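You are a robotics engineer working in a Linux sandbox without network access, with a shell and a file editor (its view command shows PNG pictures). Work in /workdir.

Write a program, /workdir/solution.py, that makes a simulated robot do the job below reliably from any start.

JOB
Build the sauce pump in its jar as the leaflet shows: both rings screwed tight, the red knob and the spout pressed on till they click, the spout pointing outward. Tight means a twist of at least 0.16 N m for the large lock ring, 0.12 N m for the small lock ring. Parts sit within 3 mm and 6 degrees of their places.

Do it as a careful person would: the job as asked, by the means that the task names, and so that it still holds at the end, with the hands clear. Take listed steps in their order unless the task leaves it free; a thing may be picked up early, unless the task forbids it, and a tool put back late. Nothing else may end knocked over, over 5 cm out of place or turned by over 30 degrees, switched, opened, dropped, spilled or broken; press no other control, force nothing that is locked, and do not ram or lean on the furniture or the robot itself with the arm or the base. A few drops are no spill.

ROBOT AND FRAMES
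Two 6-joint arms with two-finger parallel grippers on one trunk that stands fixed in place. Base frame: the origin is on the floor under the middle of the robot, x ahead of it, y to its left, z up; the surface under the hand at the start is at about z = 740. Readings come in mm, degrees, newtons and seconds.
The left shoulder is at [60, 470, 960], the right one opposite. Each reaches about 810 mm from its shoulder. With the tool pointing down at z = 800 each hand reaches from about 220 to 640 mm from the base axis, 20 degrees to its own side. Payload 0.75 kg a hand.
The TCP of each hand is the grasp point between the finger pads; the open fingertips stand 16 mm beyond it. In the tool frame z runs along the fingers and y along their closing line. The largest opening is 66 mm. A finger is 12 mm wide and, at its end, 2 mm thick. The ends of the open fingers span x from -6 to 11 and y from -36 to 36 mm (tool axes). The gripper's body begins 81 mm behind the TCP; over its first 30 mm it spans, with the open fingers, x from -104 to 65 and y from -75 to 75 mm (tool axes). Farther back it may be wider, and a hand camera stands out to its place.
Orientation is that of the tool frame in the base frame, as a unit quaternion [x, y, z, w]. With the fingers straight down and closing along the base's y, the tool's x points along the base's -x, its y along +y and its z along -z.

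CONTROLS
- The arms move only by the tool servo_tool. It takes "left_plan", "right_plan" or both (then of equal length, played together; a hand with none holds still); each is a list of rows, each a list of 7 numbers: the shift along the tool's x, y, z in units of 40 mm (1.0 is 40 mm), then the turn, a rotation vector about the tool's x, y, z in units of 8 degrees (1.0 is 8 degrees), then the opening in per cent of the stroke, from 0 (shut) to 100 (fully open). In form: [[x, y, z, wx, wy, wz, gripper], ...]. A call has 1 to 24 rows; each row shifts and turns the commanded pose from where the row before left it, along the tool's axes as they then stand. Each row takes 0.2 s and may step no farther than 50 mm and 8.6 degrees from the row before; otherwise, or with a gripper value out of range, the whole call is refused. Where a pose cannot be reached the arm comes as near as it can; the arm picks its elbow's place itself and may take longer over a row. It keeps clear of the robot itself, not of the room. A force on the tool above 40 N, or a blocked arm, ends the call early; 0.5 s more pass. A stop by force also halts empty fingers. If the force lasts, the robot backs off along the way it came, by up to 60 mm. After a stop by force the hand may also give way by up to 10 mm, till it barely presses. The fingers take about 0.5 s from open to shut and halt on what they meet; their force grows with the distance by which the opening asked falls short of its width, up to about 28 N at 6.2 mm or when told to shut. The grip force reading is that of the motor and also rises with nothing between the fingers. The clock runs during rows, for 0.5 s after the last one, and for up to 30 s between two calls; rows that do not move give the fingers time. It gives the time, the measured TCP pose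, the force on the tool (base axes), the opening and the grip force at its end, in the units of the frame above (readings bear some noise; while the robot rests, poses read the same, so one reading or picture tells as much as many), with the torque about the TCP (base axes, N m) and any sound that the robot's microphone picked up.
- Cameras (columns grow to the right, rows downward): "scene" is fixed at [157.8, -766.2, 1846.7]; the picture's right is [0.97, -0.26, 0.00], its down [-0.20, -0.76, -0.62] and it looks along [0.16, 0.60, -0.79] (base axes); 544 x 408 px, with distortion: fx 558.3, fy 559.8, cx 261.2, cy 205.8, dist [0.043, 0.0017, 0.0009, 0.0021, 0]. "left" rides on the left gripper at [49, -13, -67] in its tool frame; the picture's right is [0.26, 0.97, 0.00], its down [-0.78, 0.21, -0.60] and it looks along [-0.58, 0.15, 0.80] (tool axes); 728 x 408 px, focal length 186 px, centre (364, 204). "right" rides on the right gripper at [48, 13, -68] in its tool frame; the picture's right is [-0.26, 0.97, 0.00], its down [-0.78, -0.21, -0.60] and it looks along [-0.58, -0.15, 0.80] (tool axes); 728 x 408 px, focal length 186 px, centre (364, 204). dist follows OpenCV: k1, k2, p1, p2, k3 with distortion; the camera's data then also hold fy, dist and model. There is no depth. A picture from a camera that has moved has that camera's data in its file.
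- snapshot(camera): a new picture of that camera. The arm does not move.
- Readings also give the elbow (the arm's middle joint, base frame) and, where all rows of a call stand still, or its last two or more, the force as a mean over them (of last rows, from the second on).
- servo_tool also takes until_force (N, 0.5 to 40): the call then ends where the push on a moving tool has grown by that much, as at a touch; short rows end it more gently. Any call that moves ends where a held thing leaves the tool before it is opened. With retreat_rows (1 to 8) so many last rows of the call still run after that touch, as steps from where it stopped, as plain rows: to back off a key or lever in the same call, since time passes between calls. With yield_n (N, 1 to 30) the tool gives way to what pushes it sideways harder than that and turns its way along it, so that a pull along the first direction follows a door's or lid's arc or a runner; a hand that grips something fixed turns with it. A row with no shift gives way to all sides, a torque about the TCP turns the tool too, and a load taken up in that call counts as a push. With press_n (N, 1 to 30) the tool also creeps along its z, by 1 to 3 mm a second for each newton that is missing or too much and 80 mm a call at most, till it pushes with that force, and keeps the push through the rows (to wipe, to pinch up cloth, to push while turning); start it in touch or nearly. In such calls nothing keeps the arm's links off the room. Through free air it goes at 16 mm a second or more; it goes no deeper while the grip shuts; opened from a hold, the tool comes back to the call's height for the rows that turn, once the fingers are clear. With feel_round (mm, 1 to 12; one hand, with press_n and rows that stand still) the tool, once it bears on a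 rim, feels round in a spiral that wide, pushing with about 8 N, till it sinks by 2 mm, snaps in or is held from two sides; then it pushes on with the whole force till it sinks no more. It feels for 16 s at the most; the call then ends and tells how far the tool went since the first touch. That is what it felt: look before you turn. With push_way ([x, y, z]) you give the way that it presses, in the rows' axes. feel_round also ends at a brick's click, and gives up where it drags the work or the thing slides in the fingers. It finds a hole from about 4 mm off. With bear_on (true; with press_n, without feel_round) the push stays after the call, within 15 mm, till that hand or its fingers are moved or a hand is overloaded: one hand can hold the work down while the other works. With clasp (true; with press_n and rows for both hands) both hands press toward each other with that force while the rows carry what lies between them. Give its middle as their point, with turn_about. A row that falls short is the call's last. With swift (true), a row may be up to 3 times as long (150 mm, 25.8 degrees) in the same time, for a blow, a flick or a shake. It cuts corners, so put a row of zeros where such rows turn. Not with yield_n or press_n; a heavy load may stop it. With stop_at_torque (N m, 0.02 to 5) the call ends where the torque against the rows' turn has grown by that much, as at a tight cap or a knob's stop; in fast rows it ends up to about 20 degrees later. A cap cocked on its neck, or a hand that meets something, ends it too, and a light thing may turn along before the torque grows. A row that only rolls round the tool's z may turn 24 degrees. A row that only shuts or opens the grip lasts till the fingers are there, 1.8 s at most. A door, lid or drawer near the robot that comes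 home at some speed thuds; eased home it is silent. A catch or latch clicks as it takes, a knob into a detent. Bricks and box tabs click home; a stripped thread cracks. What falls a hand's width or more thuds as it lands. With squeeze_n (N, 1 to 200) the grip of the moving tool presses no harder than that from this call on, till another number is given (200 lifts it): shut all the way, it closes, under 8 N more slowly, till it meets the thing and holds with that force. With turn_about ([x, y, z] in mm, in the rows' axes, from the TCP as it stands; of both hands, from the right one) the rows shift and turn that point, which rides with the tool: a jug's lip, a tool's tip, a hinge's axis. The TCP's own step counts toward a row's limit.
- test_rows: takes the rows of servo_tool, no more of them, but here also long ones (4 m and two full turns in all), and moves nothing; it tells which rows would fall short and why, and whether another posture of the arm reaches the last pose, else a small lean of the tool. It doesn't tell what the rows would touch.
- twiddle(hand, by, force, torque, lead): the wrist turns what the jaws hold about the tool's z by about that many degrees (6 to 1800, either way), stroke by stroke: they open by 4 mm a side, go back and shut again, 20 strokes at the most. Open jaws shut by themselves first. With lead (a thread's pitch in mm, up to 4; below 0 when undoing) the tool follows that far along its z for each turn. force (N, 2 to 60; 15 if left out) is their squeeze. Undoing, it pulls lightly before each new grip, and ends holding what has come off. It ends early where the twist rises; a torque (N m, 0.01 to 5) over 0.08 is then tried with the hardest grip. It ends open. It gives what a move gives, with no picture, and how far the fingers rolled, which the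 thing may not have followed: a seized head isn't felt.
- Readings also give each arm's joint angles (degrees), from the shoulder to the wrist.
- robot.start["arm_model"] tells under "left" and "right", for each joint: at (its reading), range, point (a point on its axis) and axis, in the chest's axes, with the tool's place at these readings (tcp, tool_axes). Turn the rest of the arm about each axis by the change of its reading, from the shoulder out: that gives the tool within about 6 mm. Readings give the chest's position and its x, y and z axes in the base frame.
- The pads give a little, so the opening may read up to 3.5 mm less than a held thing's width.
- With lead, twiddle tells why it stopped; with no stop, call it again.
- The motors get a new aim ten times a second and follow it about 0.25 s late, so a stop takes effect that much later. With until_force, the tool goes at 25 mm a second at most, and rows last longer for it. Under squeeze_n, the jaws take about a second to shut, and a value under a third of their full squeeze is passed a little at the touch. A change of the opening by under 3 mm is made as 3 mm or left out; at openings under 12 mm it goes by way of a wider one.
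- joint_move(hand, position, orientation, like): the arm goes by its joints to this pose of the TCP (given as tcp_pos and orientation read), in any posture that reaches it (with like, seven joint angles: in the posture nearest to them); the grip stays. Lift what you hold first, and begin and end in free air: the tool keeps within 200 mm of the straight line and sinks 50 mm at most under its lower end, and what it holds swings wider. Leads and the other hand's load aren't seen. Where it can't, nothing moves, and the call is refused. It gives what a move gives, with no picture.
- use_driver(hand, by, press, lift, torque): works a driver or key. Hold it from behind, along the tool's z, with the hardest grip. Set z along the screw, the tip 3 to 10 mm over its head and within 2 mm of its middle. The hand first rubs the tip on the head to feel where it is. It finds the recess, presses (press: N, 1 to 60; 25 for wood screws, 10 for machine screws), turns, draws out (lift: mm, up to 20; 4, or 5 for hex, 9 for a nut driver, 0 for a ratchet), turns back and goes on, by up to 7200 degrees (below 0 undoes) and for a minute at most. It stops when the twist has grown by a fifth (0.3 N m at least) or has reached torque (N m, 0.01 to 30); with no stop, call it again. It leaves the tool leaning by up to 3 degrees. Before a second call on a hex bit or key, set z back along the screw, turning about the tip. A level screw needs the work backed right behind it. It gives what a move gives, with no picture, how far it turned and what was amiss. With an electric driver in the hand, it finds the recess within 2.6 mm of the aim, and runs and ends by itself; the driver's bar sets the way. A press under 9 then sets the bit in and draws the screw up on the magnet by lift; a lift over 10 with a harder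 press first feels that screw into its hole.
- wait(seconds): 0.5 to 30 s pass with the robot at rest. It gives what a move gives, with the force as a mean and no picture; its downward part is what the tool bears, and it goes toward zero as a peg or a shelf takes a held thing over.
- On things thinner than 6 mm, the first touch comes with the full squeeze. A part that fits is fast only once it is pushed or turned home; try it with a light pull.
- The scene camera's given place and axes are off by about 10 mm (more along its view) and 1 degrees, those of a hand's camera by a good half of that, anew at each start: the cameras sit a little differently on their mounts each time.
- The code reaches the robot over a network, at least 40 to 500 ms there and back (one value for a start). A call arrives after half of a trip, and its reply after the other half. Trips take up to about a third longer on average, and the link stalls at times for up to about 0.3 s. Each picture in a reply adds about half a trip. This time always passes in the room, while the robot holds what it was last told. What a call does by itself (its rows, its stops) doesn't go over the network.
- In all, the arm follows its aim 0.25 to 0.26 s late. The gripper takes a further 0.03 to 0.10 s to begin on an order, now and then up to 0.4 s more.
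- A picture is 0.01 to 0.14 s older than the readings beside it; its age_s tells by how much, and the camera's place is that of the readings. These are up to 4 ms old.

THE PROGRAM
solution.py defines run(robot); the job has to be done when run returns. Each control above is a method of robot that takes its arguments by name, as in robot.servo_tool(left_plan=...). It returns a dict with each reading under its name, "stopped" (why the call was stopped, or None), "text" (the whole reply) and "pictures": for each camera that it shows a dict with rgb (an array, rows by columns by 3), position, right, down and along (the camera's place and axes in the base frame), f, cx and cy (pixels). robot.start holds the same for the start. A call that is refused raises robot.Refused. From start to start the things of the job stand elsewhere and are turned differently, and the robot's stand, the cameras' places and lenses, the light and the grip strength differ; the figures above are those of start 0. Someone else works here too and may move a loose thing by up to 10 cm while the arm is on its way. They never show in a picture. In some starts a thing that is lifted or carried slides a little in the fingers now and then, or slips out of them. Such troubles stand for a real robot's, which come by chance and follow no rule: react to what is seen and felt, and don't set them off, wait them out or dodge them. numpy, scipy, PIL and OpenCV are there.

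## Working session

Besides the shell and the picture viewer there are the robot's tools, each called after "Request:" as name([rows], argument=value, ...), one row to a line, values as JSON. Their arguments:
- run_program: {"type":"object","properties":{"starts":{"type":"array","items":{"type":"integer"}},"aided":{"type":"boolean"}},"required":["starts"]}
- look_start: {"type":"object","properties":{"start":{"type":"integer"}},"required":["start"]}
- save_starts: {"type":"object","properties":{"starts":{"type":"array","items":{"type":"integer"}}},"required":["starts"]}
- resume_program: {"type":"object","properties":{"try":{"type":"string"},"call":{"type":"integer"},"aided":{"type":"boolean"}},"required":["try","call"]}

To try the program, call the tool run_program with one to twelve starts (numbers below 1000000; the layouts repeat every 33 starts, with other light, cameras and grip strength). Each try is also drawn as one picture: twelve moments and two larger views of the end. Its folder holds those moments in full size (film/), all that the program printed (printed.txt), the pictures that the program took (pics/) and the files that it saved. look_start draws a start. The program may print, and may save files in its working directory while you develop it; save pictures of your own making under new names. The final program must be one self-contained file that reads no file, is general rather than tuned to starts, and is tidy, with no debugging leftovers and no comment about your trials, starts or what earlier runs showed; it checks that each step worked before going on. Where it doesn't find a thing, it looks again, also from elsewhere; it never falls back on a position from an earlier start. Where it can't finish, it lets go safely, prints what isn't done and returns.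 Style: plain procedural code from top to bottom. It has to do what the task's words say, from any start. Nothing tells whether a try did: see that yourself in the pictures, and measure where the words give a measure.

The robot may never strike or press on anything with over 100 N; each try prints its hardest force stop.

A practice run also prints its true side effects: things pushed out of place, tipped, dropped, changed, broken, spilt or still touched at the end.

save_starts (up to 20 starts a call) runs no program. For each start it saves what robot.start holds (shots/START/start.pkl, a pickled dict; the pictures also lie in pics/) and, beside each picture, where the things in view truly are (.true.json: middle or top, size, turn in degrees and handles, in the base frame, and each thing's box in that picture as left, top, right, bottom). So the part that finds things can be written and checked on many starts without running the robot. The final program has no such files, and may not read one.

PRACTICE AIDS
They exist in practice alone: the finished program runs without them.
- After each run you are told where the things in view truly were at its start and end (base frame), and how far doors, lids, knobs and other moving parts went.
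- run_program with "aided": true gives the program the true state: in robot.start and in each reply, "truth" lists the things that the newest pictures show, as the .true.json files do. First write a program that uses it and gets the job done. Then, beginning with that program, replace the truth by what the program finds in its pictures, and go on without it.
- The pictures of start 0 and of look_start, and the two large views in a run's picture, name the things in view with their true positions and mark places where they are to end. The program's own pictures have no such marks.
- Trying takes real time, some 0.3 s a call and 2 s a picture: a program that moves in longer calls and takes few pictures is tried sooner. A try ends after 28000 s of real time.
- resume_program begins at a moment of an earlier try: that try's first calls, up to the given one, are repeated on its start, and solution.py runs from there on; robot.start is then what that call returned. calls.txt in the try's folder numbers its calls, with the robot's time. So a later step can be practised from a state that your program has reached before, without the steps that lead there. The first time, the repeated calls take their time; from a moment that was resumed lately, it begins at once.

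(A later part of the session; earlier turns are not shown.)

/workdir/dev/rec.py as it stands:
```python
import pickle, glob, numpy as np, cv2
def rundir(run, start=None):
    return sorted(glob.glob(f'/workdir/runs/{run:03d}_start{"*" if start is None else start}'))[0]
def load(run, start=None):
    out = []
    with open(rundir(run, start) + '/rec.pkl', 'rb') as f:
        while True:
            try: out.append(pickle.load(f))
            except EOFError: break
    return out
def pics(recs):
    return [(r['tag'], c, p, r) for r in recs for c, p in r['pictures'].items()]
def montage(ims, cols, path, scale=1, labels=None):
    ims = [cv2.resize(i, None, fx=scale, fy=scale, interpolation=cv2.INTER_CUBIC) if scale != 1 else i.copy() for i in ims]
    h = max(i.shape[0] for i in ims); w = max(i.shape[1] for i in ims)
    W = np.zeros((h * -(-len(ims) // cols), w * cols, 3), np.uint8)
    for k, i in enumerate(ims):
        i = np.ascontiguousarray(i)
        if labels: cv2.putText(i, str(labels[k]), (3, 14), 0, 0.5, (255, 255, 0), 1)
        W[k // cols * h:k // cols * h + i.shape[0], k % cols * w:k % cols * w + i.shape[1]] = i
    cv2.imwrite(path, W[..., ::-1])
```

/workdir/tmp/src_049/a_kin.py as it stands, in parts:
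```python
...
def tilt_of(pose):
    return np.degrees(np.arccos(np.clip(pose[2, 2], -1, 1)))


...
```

Request:
run_program(starts=[167,156,170,168,153,140], aided=true)

```text
start 167: the program ran to its end; ended at 840 s after 432 calls; force stops 0; side effects: sp body is still touched; picture: runs/051_start167/film.png
truly, at the start (base frame, mm): pump jar middle [420.0, -275.0, 796.0], turned 0.0 degrees; pump body middle [630.0, 218.0, 806.0], turned -119.0 degrees; large valve ball middle [310.0, -124.0, 749.0], turned 103.0 degrees; small valve ball middle [382.0, -4.0, 747.0], turned 173.0 degrees; pump spring middle [499.0, 367.0, 762.0], turned -110.0 degrees; piston rod middle [443.0, 363.0, 798.0], turned 122.0 degrees; pump lid middle [487.0, 206.0, 751.0], turned -99.0 degrees; guide bush middle [365.0, 114.0, 751.0], turned 23.0 degrees; portion collar middle [388.0, 170.0, 745.0], turned 94.0 degrees; portion collar middle [481.0, -184.0, 745.0], turned 86.0 degrees; large lock ring middle [555.0, 41.0, 754.0], turned 54.0 degrees; small lock ring middle [617.0, -54.0, 747.0], turned -78.0 degrees; plunger knob middle [434.0, 62.0, 751.0], turned -109.0 degrees; pump spout middle [487.0, -93.0, 751.0], turned -33.0 degrees; drying block middle [605.0, -170.0, 750.0], turned -90.0 degrees
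truly, at the end (base frame, mm): pump jar middle [420.0, -275.0, 796.0], turned 0.0 degrees; pump body middle [236.0, 201.0, 764.0], turned 93.0 degrees; large valve ball middle [310.0, -124.0, 749.0], turned 103.0 degrees; small valve ball middle [382.0, -4.0, 747.0], turned 173.0 degrees; pump spring middle [499.0, 367.0, 762.0], turned -110.0 degrees; piston rod middle [443.0, 363.0, 798.0], turned 122.0 degrees; pump lid middle [487.0, 206.0, 751.0], turned -99.0 degrees; guide bush middle [365.0, 114.0, 751.0], turned 23.0 degrees; portion collar middle [388.0, 170.0, 745.0], turned 94.0 degrees; portion collar middle [481.0, -184.0, 745.0], turned 86.0 degrees; large lock ring middle [555.0, 41.0, 754.0], turned 54.0 degrees; small lock ring middle [617.0, -54.0, 747.0], turned -78.0 degrees; plunger knob middle [434.0, 62.0, 751.0], turned -109.0 degrees; pump spout middle [487.0, -93.0, 751.0], turned -33.0 degrees; wooden grip middle [530.0, 460.0, 780.0], turned 90.0 degrees
the body is not where it was set down
the body is not to be seen
the body is not to be seen
the body is not to be seen
the body is not to be seen
the body is not to be seen
Stopped (too many mishaps). Not fitted: body, large ball, small ball, spring, rod, lid, bush, large ring, small ring, first collar, second collar, spout, knob.

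start 156: the program ran to its end; ended at 1069 s after 636 calls; force stops 0; side effects: none; picture: runs/051_start156/film.png
truly, at the start (base frame, mm): pump jar middle [472.0, 20.0, 796.0], turned 76.0 degrees; pump body middle [599.0, 126.0, 806.0], turned -90.0 degrees; large valve ball middle [628.0, -175.0, 749.0], turned 26.0 degrees; small valve ball middle [290.0, -17.0, 747.0], turned 75.0 degrees; pump spring middle [638.0, 327.0, 762.0], turned -95.0 degrees; piston rod middle [512.0, 294.0, 798.0], turned 62.0 degrees; pump lid middle [394.0, 189.0, 751.0], turned 12.0 degrees; guide bush middle [517.0, 223.0, 751.0], turned -3.0 degrees; portion collar middle [308.0, -66.0, 745.0], turned 176.0 degrees; portion collar middle [494.0, -265.0, 745.0], turned -177.0 degrees; large lock ring middle [605.0, 1.0, 754.0], turned -101.0 degrees; small lock ring middle [634.0, -74.0, 747.0], turned -156.0 degrees; plunger knob middle [307.0, -249.0, 751.0], turned 161.0 degrees; pump spout middle [627.0, -242.0, 751.0], turned -49.0 degrees; drying block middle [555.0, -220.0, 750.0], turned -90.0 degrees
truly, at the end (base frame, mm): pump jar middle [327.0, 15.0, 796.0], turned 79.0 degrees; pump body middle [326.0, 14.0, 822.0], turned -103.0 degrees; piston rod middle [333.0, 43.0, 896.0], turned 40.0 degrees; pump lid middle [326.0, 14.0, 857.0], turned -102.0 degrees; guide bush middle [333.0, 43.0, 892.0], turned -29.0 degrees; portion collar middle [333.0, 43.0, 920.0], turned -103.0 degrees; portion collar middle [333.0, 43.0, 909.0], turned -130.0 degrees; large lock ring middle [333.0, 43.0, 882.0], turned -165.0 degrees; small lock ring middle [318.0, -21.0, 876.0], turned -79.0 degrees; plunger knob middle [333.0, 43.0, 953.0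], turned 120.0 degrees; pump spout middle [312.0, -52.0, 905.0], turned -102.0 degrees; end knob middle [390.0, 430.0, 750.0], turned 90.0 degrees; wooden grip middle [480.0, 410.0, 780.0], turned 90.0 degrees; heat guard middle [410.0, 520.0, 747.0], turned 90.0 degrees; knurled nut middle [345.0, 650.0, 747.0], turned 90.0 degrees; three-armed stem middle [562.0, 510.0, 812.0], turned -90.0 degrees
The pump is built.

start 170: the program ran to its end; ended at 758 s after 541 calls; force stops 6, the hardest at 48 N; side effects: none; picture: runs/051_start170/film.png
truly, at the start (base frame, mm): pump jar middle [485.0, -20.0, 796.0], turned -90.0 degrees; pump body middle [605.0, 146.0, 806.0], turned -76.0 degrees; large valve ball middle [550.0, -37.0, 749.0], turned -169.0 degrees; small valve ball middle [284.0, -218.0, 747.0], turned -153.0 degrees; pump spring middle [629.0, -48.0, 762.0], turned 132.0 degrees; piston rod middle [506.0, 286.0, 798.0], turned 59.0 degrees; pump lid middle [357.0, 162.0, 751.0], turned -75.0 degrees; guide bush middle [512.0, 144.0, 751.0], turned -2.0 degrees; portion collar middle [506.0, -300.0, 745.0], turned -42.0 degrees; portion collar middle [343.0, -3.0, 745.0], turned -89.0 degrees; large lock ring middle [420.0, -219.0, 754.0], turned -95.0 degrees; small lock ring middle [403.0, -139.0, 747.0], turned -172.0 degrees; plunger knob middle [312.0, -73.0, 751.0], turned 172.0 degrees; pump spout middle [732.0, -300.0, 751.0], turned -138.0 degrees; drying block middle [606.0, -195.0, 750.0], turned -89.0 degrees; wooden grip middle [480.0, 410.0, 780.0], turned 90.0 degrees
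truly, at the end (base frame, mm): pump jar middle [328.0, -28.0, 796.0], turned -100.0 degrees; pump body middle [329.0, -28.0, 822.0], turned -100.0 degrees; piston rod middle [335.0, 2.0, 896.0], turned 20.0 degrees; pump lid middle [329.0, -28.0, 857.0], turned -100.0 degrees; guide bush middle [334.0, 2.0, 892.0], turned -46.0 degrees; portion collar middle [506.0, -300.0, 745.0], turned -42.0 degrees; portion collar middle [345.0, -222.0, 745.0], turned -131.0 degrees; large lock ring middle [334.0, 2.0, 882.0], turned -135.0 degrees; small lock ring middle [322.0, -63.0, 876.0], turned -148.0 degrees; plunger knob middle [347.0, -296.0, 751.0], turned -173.0 degrees; pump spout middle [732.0, -300.0, 751.0], turned -138.0 degrees; end knob middle [390.0, 430.0, 750.0], turned 90.0 degrees; wooden grip middle [480.0, 410.0, 780.0], turned 90.0 degrees; heat guard middle [410.0, 520.0, 747.0], turned 90.0 degrees; knurled nut middle [345.0, 650.0, 747.0], turned 90.0 degrees; three-armed stem middle [562.0, 510.0, 812.0], turned -90.0 degrees
the small ring is not between the fingers
the small ring is not between the fingers
the small ring is not between the fingers
the small ring is not between the fingers
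the small ring is not between the fingers
the small ring is not between the fingers
Stopped (too many mishaps). Not fitted: small ring, first collar, second collar, spout, knob.

start 168: the program ran to its end; ended at 1013 s after 688 calls; force stops 0; side effects: none; picture: runs/051_start168/film.png
truly, at the start (base frame, mm): pump jar middle [517.0, 24.0, 796.0], turned 75.0 degrees; pump body middle [526.0, 247.0, 806.0], turned 18.0 degrees; large valve ball middle [561.0, -177.0, 749.0], turned -23.0 degrees; small valve ball middle [281.0, 21.0, 758.0], turned -63.0 degrees; pump spring middle [610.0, 334.0, 762.0], turned -87.0 degrees; piston rod middle [422.0, 239.0, 798.0], turned 117.0 degrees; pump lid middle [316.0, 263.0, 751.0], turned -89.0 degrees; guide bush middle [340.0, 391.0, 751.0], turned 6.0 degrees; portion collar middle [363.0, -19.0, 745.0], turned -62.0 degrees; portion collar middle [291.0, 22.0, 745.0], turned 160.0 degrees; large lock ring middle [422.0, -255.0, 754.0], turned -16.0 degrees; small lock ring middle [370.0, -83.0, 747.0], turned 12.0 degrees; plunger knob middle [326.0, -274.0, 751.0], turned -38.0 degrees; pump spout middle [376.0, 80.0, 751.0], turned -98.0 degrees; drying block middle [505.0, -170.0, 750.0], turned -90.0 degrees; wooden grip middle [430.0, 460.0, 780.0], turned 90.0 degrees
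truly, at the end (base frame, mm): pump jar middle [284.0, 50.0, 796.0], turned 75.0 degrees; pump body middle [285.0, 51.0, 822.0], turned 73.0 degrees; piston rod middle [276.0, 22.0, 896.0], turned 87.0 degrees; pump lid middle [285.0, 51.0, 857.0], turned 74.0 degrees; guide bush middle [276.0, 22.0, 892.0], turned -166.0 degrees; portion collar middle [276.0, 22.0, 909.0], turned -118.0 degrees; portion collar middle [276.0, 22.0, 920.0], turned 26.0 degrees; large lock ring middle [276.0, 22.0, 882.0], turned 98.0 degrees; small lock ring middle [295.0, 85.0, 876.0], turned -79.0 degrees; plunger knob middle [276.0, 22.0, 953.0], turned 52.0 degrees; pump spout middle [303.0, 115.0, 905.0], turned 75.0 degrees; wooden grip middle [430.0, 460.0, 780.0], turned 90.0 degrees; end knob middle [340.0, 480.0, 750.0], turned 90.0 degrees; heat guard middle [360.0, 570.0, 747.0], turned 90.0 degrees; three-armed stem middle [512.0, 560.0, 812.0], turned -90.0 degrees; knurled nut middle [295.0, 700.0, 747.0], turned 90.0 degrees
The pump is built.

start 153: the program ran to its end; ended at 1045 s after 691 calls; force stops 0; side effects: none; picture: runs/051_start153/film.png
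truly, at the start (base frame, mm): pump jar middle [490.0, -133.0, 796.0], turned 90.0 degrees; pump body middle [633.0, 46.0, 806.0], turned 34.0 degrees; large valve ball middle [642.0, -370.0, 749.0], turned -13.0 degrees; small valve ball middle [417.0, -339.0, 747.0], turned 33.0 degrees; pump spring middle [603.0, 169.0, 762.0], turned 84.0 degrees; piston rod middle [538.0, 171.0, 798.0], turned 102.0 degrees; pump lid middle [419.0, 142.0, 751.0], turned 92.0 degrees; guide bush middle [662.0, 136.0, 751.0], turned -157.0 degrees; portion collar middle [372.0, -272.0, 745.0], turned 125.0 degrees; portion collar middle [448.0, 14.0, 745.0], turned 94.0 degrees; large lock ring middle [520.0, 20.0, 754.0], turned -42.0 degrees; small lock ring middle [353.0, -202.0, 747.0], turned 74.0 degrees; plunger knob middle [452.0, -260.0, 751.0], turned 27.0 degrees; pump spout middle [660.0, -71.0, 751.0], turned 89.0 degrees; knurled nut middle [395.0, 600.0, 747.0], turned 90.0 degrees; drying block middle [605.0, -270.0, 750.0], turned -90.0 degrees
truly, at the end (base frame, mm): pump jar middle [360.0, 1.0, 796.0], turned 89.0 degrees; pump body middle [359.0, 2.0, 822.0], turned 89.0 degrees; piston rod middle [358.0, -28.0, 896.0], turned 70.0 degrees; pump lid middle [359.0, 2.0, 857.0], turned 89.0 degrees; guide bush middle [358.0, -28.0, 892.0], turned 141.0 degrees; portion collar middle [358.0, -29.0, 909.0], turned 170.0 degrees; portion collar middle [358.0, -28.0, 920.0], turned -175.0 degrees; large lock ring middle [358.0, -28.0, 882.0], turned 8.0 degrees; small lock ring middle [359.0, 38.0, 876.0], turned -137.0 degrees; plunger knob middle [358.0, -28.0, 953.0], turned 24.0 degrees; pump spout middle [360.0, 69.0, 905.0], turned 88.0 degrees;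 end knob middle [440.0, 380.0, 750.0], turned 90.0 degrees; heat guard middle [460.0, 470.0, 747.0], turned 90.0 degrees; wooden grip middle [530.0, 360.0, 780.0], turned 90.0 degrees; knurled nut middle [395.0, 600.0, 747.0], turned 90.0 degrees; three-armed stem middle [612.0, 460.0, 812.0], turned -90.0 degrees
The pump is built.

start 140: the program ran to its end; ended at 962 s after 642 calls; force stops 0; side effects: none; picture: runs/051_start140/film.png
truly, at the start (base frame, mm): pump jar middle [436.0, 43.0, 796.0], turned -93.0 degrees; pump body middle [316.0, 378.0, 806.0], turned -50.0 degrees; large valve ball middle [468.0, 232.0, 749.0], turned -56.0 degrees; small valve ball middle [425.0, -306.0, 747.0], turned 173.0 degrees; pump spring middle [561.0, 370.0, 762.0], turned -110.0 degrees; piston rod middle [483.0, 323.0, 798.0], turned 83.0 degrees; pump lid middle [350.0, 225.0, 751.0], turned -93.0 degrees; guide bush middle [313.0, 94.0, 751.0], turned -160.0 degrees; portion collar middle [585.0, 185.0, 745.0], turned -66.0 degrees; portion collar middle [257.0, -165.0, 745.0], turned 164.0 degrees; large lock ring middle [390.0, -137.0, 754.0], turned -27.0 degrees; small lock ring middle [313.0, -79.0, 747.0], turned -176.0 degrees; plunger knob middle [392.0, -245.0, 751.0], turned -111.0 degrees; pump spout middle [586.0, -77.0, 751.0], turned 115.0 degrees; drying block middle [505.0, -170.0, 750.0], turned -90.0 degrees; wooden grip middle [430.0, 460.0, 780.0], turned 90.0 degrees
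truly, at the end (base frame, mm): pump jar middle [275.0, 47.0, 796.0], turned -92.0 degrees; pump body middle [275.0, 46.0, 822.0], turned -93.0 degrees; piston rod middle [277.0, 76.0, 896.0], turned 51.0 degrees; pump lid middle [275.0, 46.0, 857.0], turned -92.0 degrees; guide bush middle [277.0, 75.0, 892.0], turned -169.0 degrees; portion collar middle [277.0, 75.0, 909.0], turned -100.0 degrees; portion collar middle [277.0, 76.0, 920.0], turned 47.0 degrees; large lock ring middle [277.0, 76.0, 882.0], turned -31.0 degrees; small lock ring middle [273.0, 10.0, 876.0], turned 120.0 degrees; plunger knob middle [277.0, 76.0, 953.0], turned -144.0 degrees; pump spout middle [271.0, -21.0, 905.0], turned -93.0 degrees; wooden grip middle [430.0, 460.0, 780.0], turned 90.0 degrees; end knob middle [340.0, 480.0, 750.0], turned 90.0 degrees; heat guard middle [360.0, 570.0, 747.0], turned 90.0 degrees; three-armed stem middle [512.0, 560.0, 812.0], turned -90.0 degrees; knurled nut middle [295.0, 700.0, 747.0], turned 90.0 degrees
The pump is built.
```

```bash
cd /workdir; ls runs/051_start167 | head -20; grep -n -E "PICK|PARK|TROUBLE|SEARCH|RELAY|STATION|BARRED|found|guess|swing|swung" runs/051_start167/log.txt | cut -c1-200 | head -40
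```

```text
calls.txt
ck_48.pkl
film
film.png
log.txt
pics
printed.txt
rec.pkl
solution.py
31:  67.4 #48 RELAY body
32:  67.4 #48 PICK body left cost 40.7 [644.91 241.96 867.55] yaw 165.7 tilt 139.0 [0. 0. 0.]
42: 113.0 #59 PARK body [330.   210.   740.79] yaw 90.0 tilt 0.0
48: 129.0 #68 TROUBLE the body is not where it was set down
49: 129.0 #68 SEARCH body [333.28 207.15 806.79]
50: 143.9 #77    found 0.058918898957751674 [301.39 212.03 757.67] yaw -86.5 tilt 103.5
52: 205.7 #114    guess 0.0668465198749026 [ 680.02 -110.98  785.68] yaw 87.5 tilt 86.9
53: 236.2 #122    found 0.07242354185409974 [ 693.89 -108.13  772.73] yaw 83.7 tilt 95.8
55: 236.2 #122    guess 0.06633724411022994 [ 683.69 -102.24  781.78] yaw -27.7 tilt 83.6
56: 250.6 #127    swinging [array([ 0.4 , -0.53,  1.49,  0.18, -0.71, -0.19])]
57: 251.6 #128    swung [array([ 0.4 , -0.38,  1.18,  0.16, -0.45, -0.16])]
58: 253.5 #131    found 0.07807889514092356 [ 691.36 -116.05  785.36] yaw 90.5 tilt 71.7
60: 253.5 #131    guess 0.0 [489.    49.   740.79] yaw 0.0 tilt 0.0
61: 273.6 #140    found 0.044432331444454645 [599.01  -6.51 734.05] yaw 132.6 tilt 0.5
63: 273.6 #140 TROUBLE the body is not to be seen
64: 273.6 #140 SEARCH body [333.28 207.15 806.79]
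65: 291.4 #148    found 0.05681327586485229 [302.45 216.19 757.5 ] yaw 102.7 tilt 82.5
67: 351.4 #185    guess 0.08078933837659556 [678.62 -72.   781.53] yaw -42.1 tilt 89.2
68: 381.3 #193    found 0.07166075366837889 [ 693.43 -113.32  784.24] yaw 87.6 tilt 71.5
70: 381.3 #193    guess 0.0720979233482806 [ 701.77 -165.19  786.7 ] yaw -19.4 tilt 96.4
71: 389.9 #196    swinging [array([-0.23, -0.62,  1.97, -0.49, -0.76,  0.39])]
72: 390.9 #197    swung [array([-0.23, -0.67,  2.04, -0.49, -0.78,  0.41])]
73: 395.8 #201    swinging [array([-0.43,  0.83, -1.63,  0.14,  1.12, -0.02])]
74: 396.8 #202    swung [array([-0.43,  0.77, -1.48,  0.14,  1.04, -0.02])]
75: 396.8 #203    found 0.07916362134612044 [ 688.6  -110.45  787.92] yaw 83.5 tilt 89.8
77: 396.8 #203    guess 0.0 [489.    49.   740.79] yaw 0.0 tilt 0.0
78: 405.4 #204    swinging [array([ 0.2 , -0.3 ,  1.59, -0.03, -0.75, -0.11])]
79: 406.4 #205    swung [array([ 0.16, -0.38,  1.64,  0.05, -0.87, -0.17])]
80: 416.5 #213    found 0.05043751250301667 [471.24 -90.27 786.96] yaw 0.3 tilt 83.2
82: 416.5 #213 TROUBLE the body is not to be seen
83: 416.5 #213 SEARCH body [333.28 207.15 806.79]
84: 431.6 #221    found 0.05623029380157668 [301.55 207.39 759.33] yaw -87.2 tilt 103.0
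86: 491.0 #258    guess 0.06458251271098683 [ 677.7  -128.81  785.36] yaw 105.7 tilt 91.3
87: 517.4 #266    found 0.08066103893110603 [ 692.02 -108.69  774.02] yaw 83.8 tilt 95.0
89: 517.4 #266    guess 0.0627728453737053 [682.02 -93.49 779.44] yaw -33.7 tilt 83.4
90: 530.6 #273    swinging [array([-0.18,  0.86, -1.76, -0.07,  1.03,  0.23])]
91: 531.6 #274    swung [array([-0.22,  0.71, -1.41,  0.04,  0.79,  0.19])]
92: 531.6 #275    found 0.0726184939080626 [699.   -67.95 777.4 ] yaw -81.1 tilt 86.6
94: 531.6 #275    guess 0.01862706864049635 [684.55 163.75 763.49] yaw 3.8 tilt 6.5
95: 540.0 #276    swinging [array([-0.25, -0.82,  2.01, -0.08, -0.87, -0.43])]
```

```bash
cd /workdir; grep -n -E "SCREW|TROUBLE" runs/051_start170/log.txt | cut -c1-200 | head -20; cat dev/lg.sh
```

```text
326: 486.3 #345 SCREW large ring left 320
389: 587.1 #413 SCREW small ring right 260
431: 672.1 #469 TROUBLE the small ring is not between the fingers
434: 676.8 #473 SCREW small ring right 260
441: 688.0 #483 TROUBLE the small ring is not between the fingers
442: 692.0 #486 SCREW small ring right 260
449: 701.3 #495 TROUBLE the small ring is not between the fingers
450: 705.2 #498 SCREW small ring right 260
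457: 714.6 #507 TROUBLE the small ring is not between the fingers
460: 719.5 #511 SCREW small ring right 260
468: 731.4 #522 TROUBLE the small ring is not between the fingers
471: 736.3 #526 SCREW small ring right 260
478: 745.7 #535 TROUBLE the small ring is not between the fingers
#!/bin/sh
# lg.sh run start from to : log lines between two call numbers
awk -v a=$3 -v b=$4 '{n=substr($2,2)+0} $2 ~ /^#/ && n>=a && n<=b' /workdir/runs/$(printf %03d $1)_start$2/log.txt | grep -v -e FOUND -e CHECKP | sed 's/  */ /g' | cut -c1-${5:-170}
```

```bash
cd /workdir; dev/lg.sh 51 167 48 77 200; echo; dev/lg.sh 51 170 405 490 200
```

```text
 67.4 #48 truth lid [487.0, 206.0, 751.0] yaw -99.0 tilt 0
 67.4 #48 truth jar [420.0, -275.0, 796.0] yaw 0.0 tilt 0
 67.4 #48 truth body [630.0, 218.0, 806.0] yaw -119.0 tilt 0
 67.4 #48 truth knob [434.0, 62.0, 751.0] yaw -109.0 tilt 0
 67.4 #48 truth rod [443.0, 363.0, 798.0] yaw 122.0 tilt 0
 67.4 #48 truth bush [365.0, 114.0, 751.0] yaw 23.0 tilt 0
 67.4 #48 truth first collar [481.0, -184.0, 745.0] yaw 86.0 tilt 0
 67.4 #48 truth second collar [388.0, 170.0, 745.0] yaw 94.0 tilt 0
 67.4 #48 truth spout [487.0, -93.0, 751.0] yaw -33.0 tilt 101
 67.4 #48 truth large ring [555.0, 41.0, 754.0] yaw 54.0 tilt 0
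 67.4 #48 truth small ring [617.0, -54.0, 747.0] yaw -78.0 tilt 0
 67.4 #48 truth spring [499.0, 367.0, 762.0] yaw -110.0 tilt 0
 67.4 #48 truth large ball [310.0, -124.0, 749.0] yaw 103.0 tilt 0
 67.4 #48 truth small ball [382.0, -4.0, 747.0] yaw 173.0 tilt 0
 67.4 #48 RELAY body
 67.4 #48 PICK body left cost 40.7 [644.91 241.96 867.55] yaw 165.7 tilt 139.0 [0. 0. 0.]
 105.4 #51 refit body [636.22 214.75 741.22] yaw -119.7 tilt 0.0 moved [-0.55 0.24 1.29] share 0.37 n 140
 105.4 #51 sighted body share 0.37 colour 0.74
 105.4 #51 truth body [630.0, 218.0, 806.0] yaw -119.0 tilt 0
 106.6 #53 refit body [636.02 214.67 741.66] yaw -120.0 tilt 0.0 moved [ 0.17 -0.13 0.44] share 0.31 n 148
 106.6 #53 sighted body share 0.31 colour 0.74
 106.6 #53 truth body [630.0, 218.0, 806.0] yaw -119.0 tilt 0
 110.1 #56 settled 0 [ 0.22 -0.17 -0.14]
 111.6 #57 width 34.6 29.6
 113.0 #59 in hand body [ 1.4 -0.22 0.06] [0.1 0.13 0.71] share 0.36 n 175
 113.0 #59 PARK body [330. 210. 740.79] yaw 90.0 tilt 0.0
 121.5 #62 in hand body [ 0.4 -0.07 1.28] [-0.2 18.28 0.03] share -0.53 n 175
 125.8 #65 set [327.92 206.36 747.08] yaw 90.9 tilt 0.8 [-1.9 -0.7 11.7]
 129.0 #68 refit body [336.35 207.29 739.96] yaw 90.6 tilt 0.0 moved [ 0.15 -3.07 -0.83] share 0.12 n 133
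 129.0 #68 sighted body share 0.12 colour 0.00
 129.0 #68 truth body [235.0, 202.0, 763.0] yaw 94.0 tilt 55
 129.0 #68 TROUBLE the body is not where it was set down
 129.0 #68 SEARCH body [333.28 207.15 806.79]
 143.9 #77 found 0.058918898957751674 [301.39 212.03 757.67] yaw -86.5 tilt 103.5
 143.9 #77 truth body [236.0, 202.0, 763.0] yaw 94.0 tilt 55

 580.8 #406 settled 3 [-0.49 0.27 0.33]
 580.8 #406 GATE small ring 132.0 err [-0.52 0.07 2.17] tilt 1 lean -16
 582.1 #407 past gate 123.4 [1.4 0.1 1. ]
 583.1 #408 down 119.8 [0.6 0.7 0.7]
 583.1 #408 truth small ring [319.0, -50.0, 885.0] yaw -139.0 tilt 1
 587.1 #413 pump [320.38 -18.79 757.93] yaw -89.6 tilt 0.0 moved [0.27 0.54 1.38] share 0.37 n 368
 587.1 #413 pump [320.51 -18.72 757.88] yaw -89.7 tilt 0.0 moved [-0.07 0.13 -0.05] share 0.38 n 147
 587.1 #413 refit small ring [319.83 -54.62 875.5 ] yaw 30.3 tilt 0.2 moved [-0.57 0.79 -0.38] share 0.53 n 204
 587.1 #413 SEAT small ring -0.4 tilt 0.2 share 0.53 yaw 120.0
 587.1 #413 truth small ring [319.0, -50.0, 882.0] yaw -139.0 tilt 0
 587.1 #413 truth jar [319.0, -15.0, 796.0] yaw -89.0 tilt 0
 587.1 #413 truth body [319.0, -14.0, 822.0] yaw -90.0 tilt 0
 587.1 #413 SCREW small ring right 260
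 595.6 #417 pump [320. -18.07 758.3 ] yaw -90.4 tilt 0.0 moved [-0.64 -0.51 1.74] share 0.37 n 319
 595.6 #417 pump [319.9 -18.06 758.14] yaw -90.6 tilt 0.0 moved [-0.02 -0.1 -0.15] share 0.45 n 194
 599.1 #420 settled 0 [-0.03 0.04 0.39]
 604.0 #422 stroke 259 None moment 0.02 [-0.12, 0.05, 0.03] [-1.7 -1. 2.4] 33.1
 604.0 #422 truth small ring [319.0, -51.0, 880.0] yaw -38.0 tilt 0
 604.0 #422 truth jar [319.0, -15.0, 796.0] yaw -89.0 tilt 0
 608.9 #425 settled 0 [-0.01 -1.18 -1.46]
 614.0 #427 stroke 260 None moment -0.01 [0.16, 0.06, 0.01] [-0.1 -1.3 0.4] 32.2
 614.0 #427 truth small ring [319.0, -50.0, 880.0] yaw 63.0 tilt 1
 614.0 #427 truth jar [319.0, -15.0, 796.0] yaw -89.0 tilt 0
 619.8 #431 settled 1 [-0.4 -0.16 0.13]
 625.0 #433 stroke 259 None moment -0.04 [0.05, -0.02, 0.01] [ 2.5 3.2 -0.8] 33.1
 625.0 #433 truth small ring [318.0, -51.0, 879.0] yaw 164.0 tilt 1
 625.0 #433 truth jar [319.0, -15.0, 796.0] yaw -89.0 tilt 0
 630.9 #437 settled 1 [-1.05 -0.67 -1.51]
 636.5 #439 stroke 259 None moment -0.02 [-0.04, -0.03, 0.05] [ 2. 3.8 -0.4] 32.5
 636.5 #439 truth small ring [318.0, -52.0, 877.0] yaw -93.0 tilt 0
 636.5 #439 truth jar [319.0, -15.0, 796.0] yaw -89.0 tilt 0
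 641.4 #442 settled 0 [ 0.88 -0.18 1.6 ]
 642.5 #444 >> servo_tool stopped in row 5 (right hand): the torque grew by the amount asked; the commanded pose is now the measured one ['stopped in row 5 (right hand): the torque grew by the amount 
 644.0 #444 stroke 47 stopped in row 5 (right hand): the torque grew by the amount asked; the commanded pose is now the measured one moment -0.01 [-0.06, 0.02, -0.2] [ 3.3 0.5 -3.1] 30.2
 644.0 #444 truth small ring [318.0, -52.0, 876.0] yaw -137.0 tilt 1
 644.0 #444 truth jar [319.0, -15.0, 796.0] yaw -89.0 tilt 0
 645.7 #446 more 47.6 [0.07, -0.02, -0.01]
 646.7 #447 more 49.1 [0.13, -0.03, -0.01]
 647.7 #448 more 50.1 [0.02, -0.16, 0.03]
 648.6 #449 more 51.8 [0.11, 0.0, 0.04]
 649.6 #450 more 52.6 [0.09, -0.18, 0.07]
 650.5 #451 more 53.9 [0.13, -0.2, 0.15]
 651.5 #452 more 55.3 [0.07, -0.11, 0.18]
 652.4 #453 more 57.4 [0.02, -0.1, 0.08]
 653.9 #454 more 58.4 [-0.26, 0.24, 0.13]
 653.9 #455 >> servo_tool stopped in row 2 (right hand): the held thing left the tool; the commanded pose is now the measured one ['stopped in row 2 (right hand): the held thing left the tool; the com
 656.0 #455 more 61.2 [-0.1, 0.04, 0.02]
 657.0 #456 more 62.5 [0.07, -0.09, 0.0]
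 657.9 #457 more 64.0 [-0.14, 0.03, 0.03]
 658.9 #458 more 65.4 [-0.09, 0.01, 0.01]
 659.9 #459 more 67.0 [-0.06, 0.02, 0.03]
 660.8 #460 more 68.4 [0.09, -0.11, 0.04]
 661.8 #461 more 69.5 [-0.11, 0.02, 0.06]
 670.2 #468 settled 3 [13.63 -6.37 6.68]
 672.1 #469 TROUBLE the small ring is not between the fingers
 675.1 #471 swinging [array([-2.37, -1.18, -1.5 , -1.23, -0.95, 1.44])]
 676.0 #472 swung [array([-2.4 , -1.12, -1.51, -1.16, -0.92, 1.4 ])]
 676.8 #473 SCREW small ring right 260
 678.9 #476 pump [321.87 -14.72 756.57] yaw -89.9 tilt 0.0 moved [-3.35 1.94 0.02] share 0.07 n 314
 678.9 #476 pump [321.78 -15.01 756.47] yaw -89.6 tilt 0.0 moved [ 0.29 -0.1 -0.1 ] share 0.07 n 199
 683.7 #480 swinging [array([-0.08, 1.61, 0.13, 0.17, 0.2 , -0.96])]
 684.7 #481 swung [array([-0.08, 1.6 , 0.14, 0.17, 0.19, -0.85])]
 684.7 #482 >> servo_tool stopped in row 3 (right hand): the force on the tool passed its limit at 42 N (the readings are from after the stop); the commanded pose is now the measured one ['stopped in 
 686.0 #482 settled 1 [ 1.15 2.54 15.29]
 688.0 #483 TROUBLE the small ring is not between the fingers
 692.0 #486 SCREW small ring right 260
 693.1 #487 swinging [array([-0.01, -1.7 , -0.45, -0.24, 0.42, 0.87])]
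 694.0 #488 swung [array([-0.01, -1.69, -0.51, -0.24, 0.48, 0.88])]
 695.0 #490 pump [318.09 -13.9 756.61] yaw -91.0 tilt 0.0 moved [-1.14 -3.68 0.06] share 0.07 n 323
 695.0 #490 pump [318.19 -14.08 756.42] yaw -91.1 tilt 0.0 moved [ 0.18 0.1 -0.19] share 0.09 n 204
```

View /workdir/runs/051_start167/film.png

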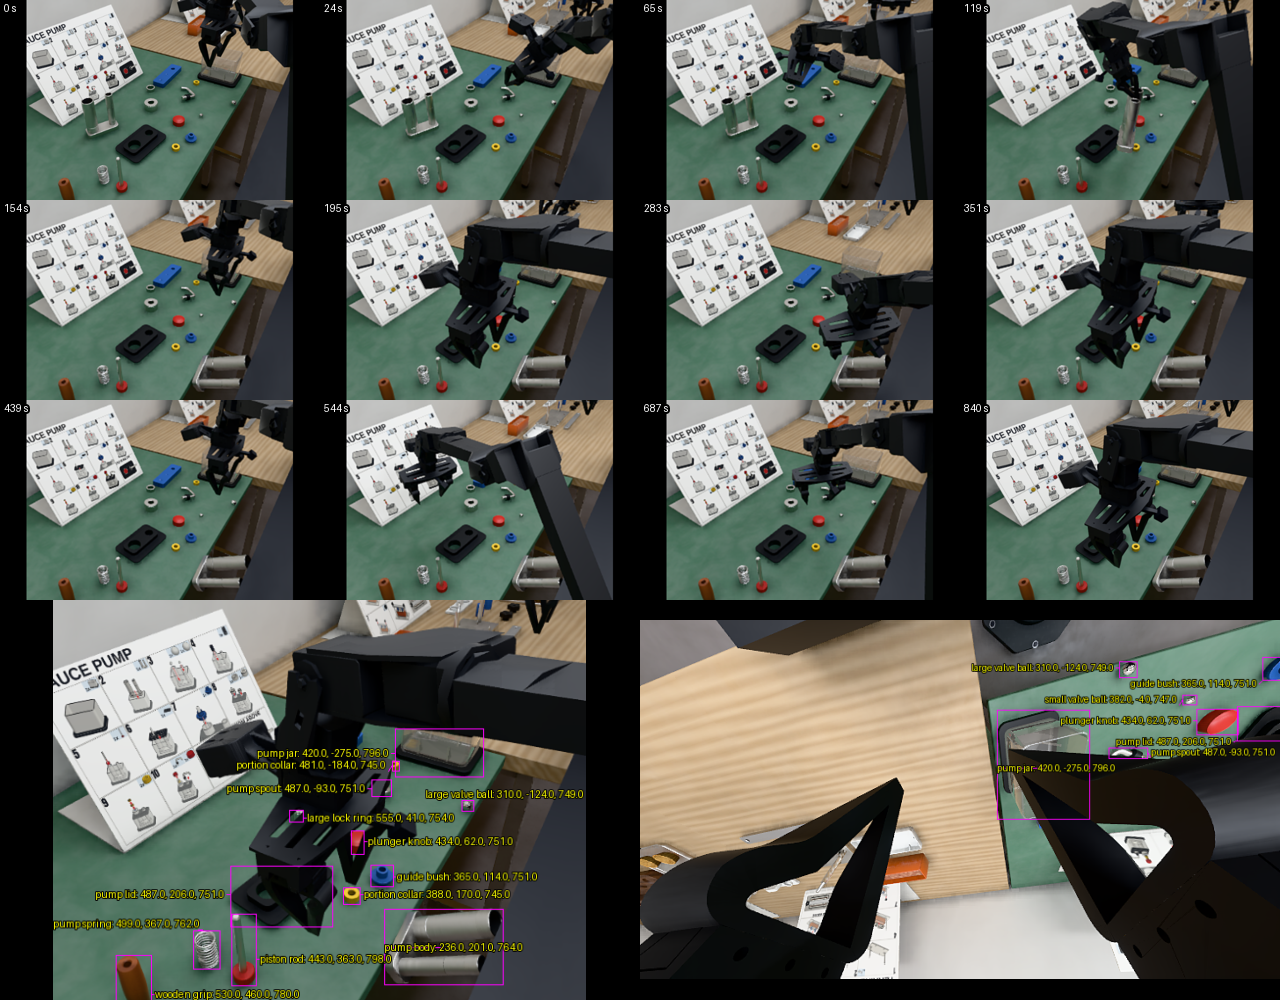

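```bash
cd /workdir/dev; cat show.py | head -40; cat t64.py | head -40; grep -n -E "^ *(5[6-9]|6[0-8])[ .:]" ../runs/051_start167/calls.txt | cut -c1-160
```

```text
"""show.py run start n1 n2 ... [-r raw] [-z zoom radius px] : pictures with the model as it stood after them"""
from offl import *
def restore_at(R,i):
    r=R[i]
    for h in HANDS: arms[h].update(r['arms'][h])
    places.clear(); places.update(r.get('places',{}))
def view_at(R,n,after=False):
    i=[k for k,r in enumerate(R) if r['n']==n][0]
    restore_at(R,i); state['reply']=[r for r in R[:i+1] if 'clock' in r][-1]
    for h in HANDS:
        arms[h].setdefault('base',np.zeros(3)); arms[h]['width']=state['reply'][h+'_grip_width']
    h=[c for c in R[i]['pictures'] if c!='scene'][0]
    if after and i+1<len(R) and 'places' in R[i+1]: places.update(R[i+1]['places'])
    return view_of(h,R[i]['pictures'][h])
def overlay(v,raw=False,k=2,box=(170,0,570,330),names=None):
    x0,y0,x1,y1=box; im=cv2.resize(v['rgb'][y0:y1,x0:x1],None,fx=k,fy=k,interpolation=cv2.INTER_CUBIC); im=(255*(im/255.)**.7).astype(np.uint8)
    if not raw:
        for nm in names or places:
            P=places[nm]
            if np.linalg.norm(P[:3,3]-v['pose'][:3,3])>330: continue
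            e=visible_edges(SHAPES[nm],P,v,[nm])
            for p in (project(v,apply(P,e[:,:3]))-[x0,y0]+.5)*k-.5: cv2.circle(im,(int(p[0]*16),int(p[1]*16)),14,(255,0,255),-1,cv2.LINE_AA,4)
    return im
if __name__=='__main__':
    a=sys.argv[1:]; R=load(int(a[0]),int(a[1])); ns=[int(x) for x in a[2:] if x.isdigit()]
    box=(0,0,728,408) if '-f' in a else (240,100,520,330) if '-z' in a else (170,40,590,408); k=1 if '-f' in a else 2.5 if '-z' in a else 1.7
    ims=[overlay(view_at(R,n,True),'-r' in a,k,box) for n in ns]
    montage(ims,min(len(ims),2),'/workdir/tmp/o.png',labels=ns)
from offl import *
def log(*a): print(*a)
def say_truth(*a): pass
G=seen_on_pump.__globals__; G['log']=log; G['say_truth']=say_truth
def at(run,s,ns):
    R=load(run,s); rob=_Rob() if False else None
    class Rob: pass
    rob=Rob(); rob.start=R[0]; places.clear(); built.clear(); start_arms(rob)
    import glob
    cks=sorted(glob.glob(rundir(run,s)+'/ck_*.pkl'),key=lambda p:int(p.split('_')[-1][:-4])); st=pickle.load(open(cks[0],'rb'))[0]; state.update(st)
    V=[]
    for n in ns:
        r=R[n]; q=next(x for x in R[n::-1] if 'clock' in x)
        for h in HANDS: arms[h].update(r['arms'][h])
        places.clear(); places.update(r['places']); built[:]=r['built']; take_readings(q)
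        h=next(iter(r['pictures'])); V.append(view_of(h,r['pictures'][h]))
    return V
if __name__=='__main__':
    for run,s,ns,name in ((44,116,(317,319),'large ring'),(47,124,(499,501),'large ring'),(47,127,(283,285),'lid'),(47,122,(357,359),'large ring')):
        V=at(run,s,ns); print(run,s,seen_on_pump(name,V), sits(name,9))
56:56 110.1 s servo_tool
57:57 111.6 s servo_tool
58:58 113.0 s servo_tool
59:59 113.1 s snapshot
60:60 119.3 s servo_tool
61:61 121.5 s servo_tool
62:62 121.6 s snapshot
63:63 123.5 s servo_tool
64:64 124.5 s servo_tool
65:65 125.8 s servo_tool
66:66 126.9 s servo_tool
67:67 129.0 s servo_tool
68:68 129.1 s snapshot
```

```bash
cd /workdir/dev; python3 show.py 51 167 59 62 2>&1 | tail -5
```

```text
(no output)
```

View /workdir/tmp/o.png

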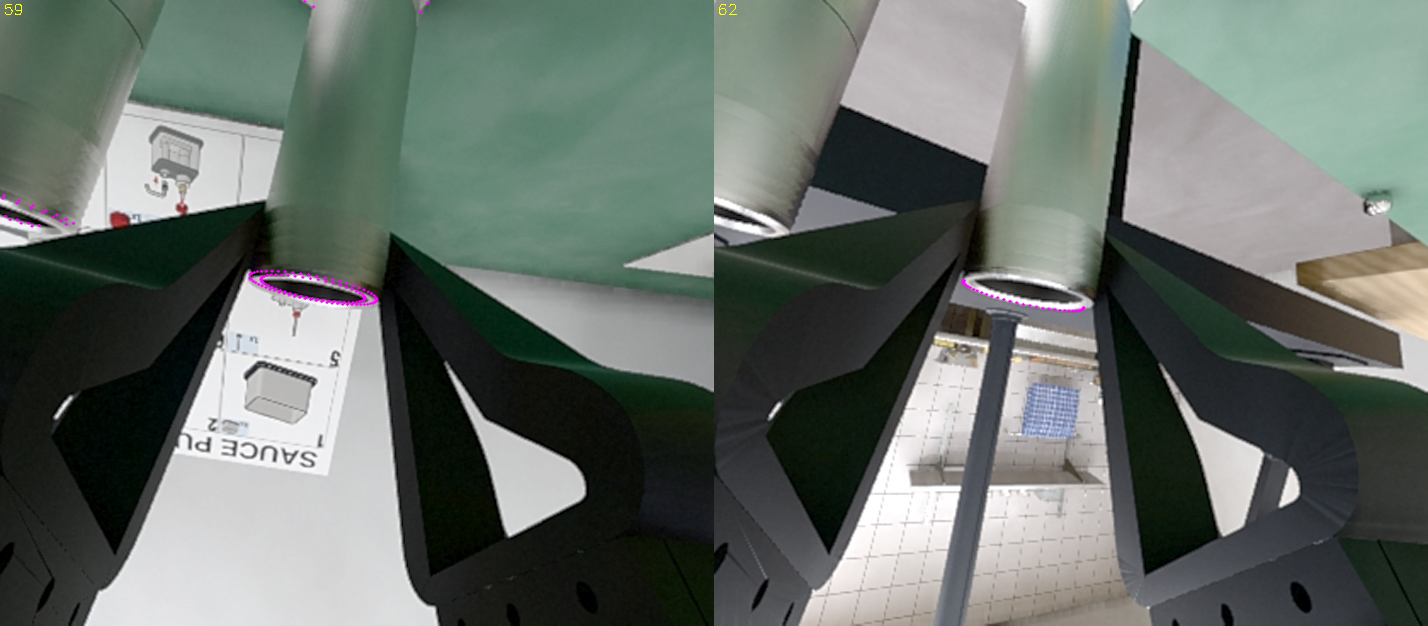

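```bash
cd /workdir/dev; cat > t80.py <<'EOF'
from offl import *
R=load(51,167)
for n in range(56,69):
    r=R[n]
    tr=[t for t in r.get('truth',[]) if 'body' in t['name']] if r.get('truth') else None
    print(n, r.get('left_grip_width'), r.get('left_wrist_force'), r.get('left_moment'), r.get('heard'), tr)
    if 'places' in r and 'body' in r['places']: print('     believed', r['places']['body'][:3,3].round(1), round(tilt_of(r['places']['body']),1))
EOF
python3 t80.py | cut -c1-330
```

```text
56 47.9 [0.0, -0.6, 1.2] [0.01, 0.07, 0.03] None [{'name': 'pump body', 'centre': [630.0, 218.0, 806.0], 'size': [104.0, 42.0, 132.0], 'yaw': -119.0, 'tilt': 0, 'foot_top_z': [740.0, 872.0]}]
     believed [636.  214.7 741.7] 0.0
57 34.6 [-1.3, 0.5, 4.2] [-0.11, 0.2, -0.06] None [{'name': 'pump body', 'centre': [630.0, 218.0, 806.0], 'size': [104.0, 42.0, 132.0], 'yaw': -119.0, 'tilt': 0, 'foot_top_z': [740.0, 872.0]}]
     believed [636.  214.7 741.7] 0.0
58 34.6 [0.4, -0.2, -6.7] [0.06, -0.12, 0.0] None [{'name': 'pump body', 'centre': [625.0, 222.0, 817.0], 'size': [104.0, 42.0, 132.0], 'yaw': -119.0, 'tilt': 2, 'foot_top_z': [750.0, 884.0]}]
     believed [636.  214.7 741.7] 0.0
59 None None None None [{'name': 'pump body', 'centre': [625.0, 222.0, 817.0], 'size': [104.0, 42.0, 132.0], 'yaw': -119.0, 'tilt': 2, 'foot_top_z': [750.0, 884.0]}]
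     believed [629.7 219.8 752.1] 1.7
60 34.6 [0.0, 0.0, -2.7] [-0.16, -0.12, 0.05] None [{'name': 'pump body', 'centre': [375.0, 232.0, 910.0], 'size': [104.0, 42.0, 132.0], 'yaw': 115.0, 'tilt': 15, 'foot_top_z': [831.0, 988.0]}]
     believed [631.1 219.3 752.1] 1.9
61 34.6 [-0.1, -0.4, -2.1] [-0.13, 0.1, 0.0] None [{'name': 'pump body', 'centre': [333.0, 209.0, 834.0], 'size': [104.0, 42.0, 132.0], 'yaw': 90.0, 'tilt': 1, 'foot_top_z': [768.0, 901.0]}]
     believed [383.2 246.2 846.6] 15.4
62 None None None None [{'name': 'pump body', 'centre': [333.0, 209.0, 834.0], 'size': [104.0, 42.0, 132.0], 'yaw': 90.0, 'tilt': 1, 'foot_top_z': [768.0, 901.0]}]
     believed [337.3 206.8 769.8] 1.5
63 34.6 [-5.2, 2.3, -2.6] [-0.07, -0.2, 0.05] None [{'name': 'pump body', 'centre': [312.0, 207.0, 816.0], 'size': [104.0, 42.0, 132.0], 'yaw': 91.0, 'tilt': 18, 'foot_top_z': [743.0, 889.0]}]
     believed [372.1 216.4 779.8] 19.4
64 34.6 [-3.7, 2.3, 3.1] [0.22, -0.17, -0.01] None [{'name': 'pump body', 'centre': [311.0, 207.0, 812.0], 'size': [104.0, 42.0, 132.0], 'yaw': 91.0, 'tilt': 18, 'foot_top_z': [739.0, 885.0]}]
     believed [332.1 209.7 753.5] 0.7
65 35.0 [-1.9, -0.7, 11.7] [0.49, 0.19, -0.06] None [{'name': 'pump body', 'centre': [311.0, 204.0, 810.0], 'size': [104.0, 42.0, 132.0], 'yaw': 92.0, 'tilt': 17, 'foot_top_z': [740.0, 881.0]}]
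     believed [330.4 209.9 749.7] 0.3
66 45.6 [-1.2, -0.3, 1.6] [-0.01, 0.11, -0.03] None [{'name': 'pump body', 'centre': [235.0, 202.0, 763.0], 'size': [104.0, 42.0, 132.0], 'yaw': 94.0, 'tilt': 55, 'foot_top_z': [702.0, 824.0]}]
     believed [327.9 206.4 747.1] 0.8
67 45.6 [-0.4, 0.2, -2.1] [-0.02, -0.09, 0.05] None [{'name': 'pump body', 'centre': [235.0, 202.0, 763.0], 'size': [104.0, 42.0, 132.0], 'yaw': 94.0, 'tilt': 55, 'foot_top_z': [702.0, 824.0]}]
     believed [333.3 207.1 739.1] 0.8
68 None None None None [{'name': 'pump body', 'centre': [235.0, 202.0, 763.0], 'size': [104.0, 42.0, 132.0], 'yaw': 94.0, 'tilt': 55, 'foot_top_z': [702.0, 824.0]}]
     believed [333.3 207.1 740.8] 0.0
```

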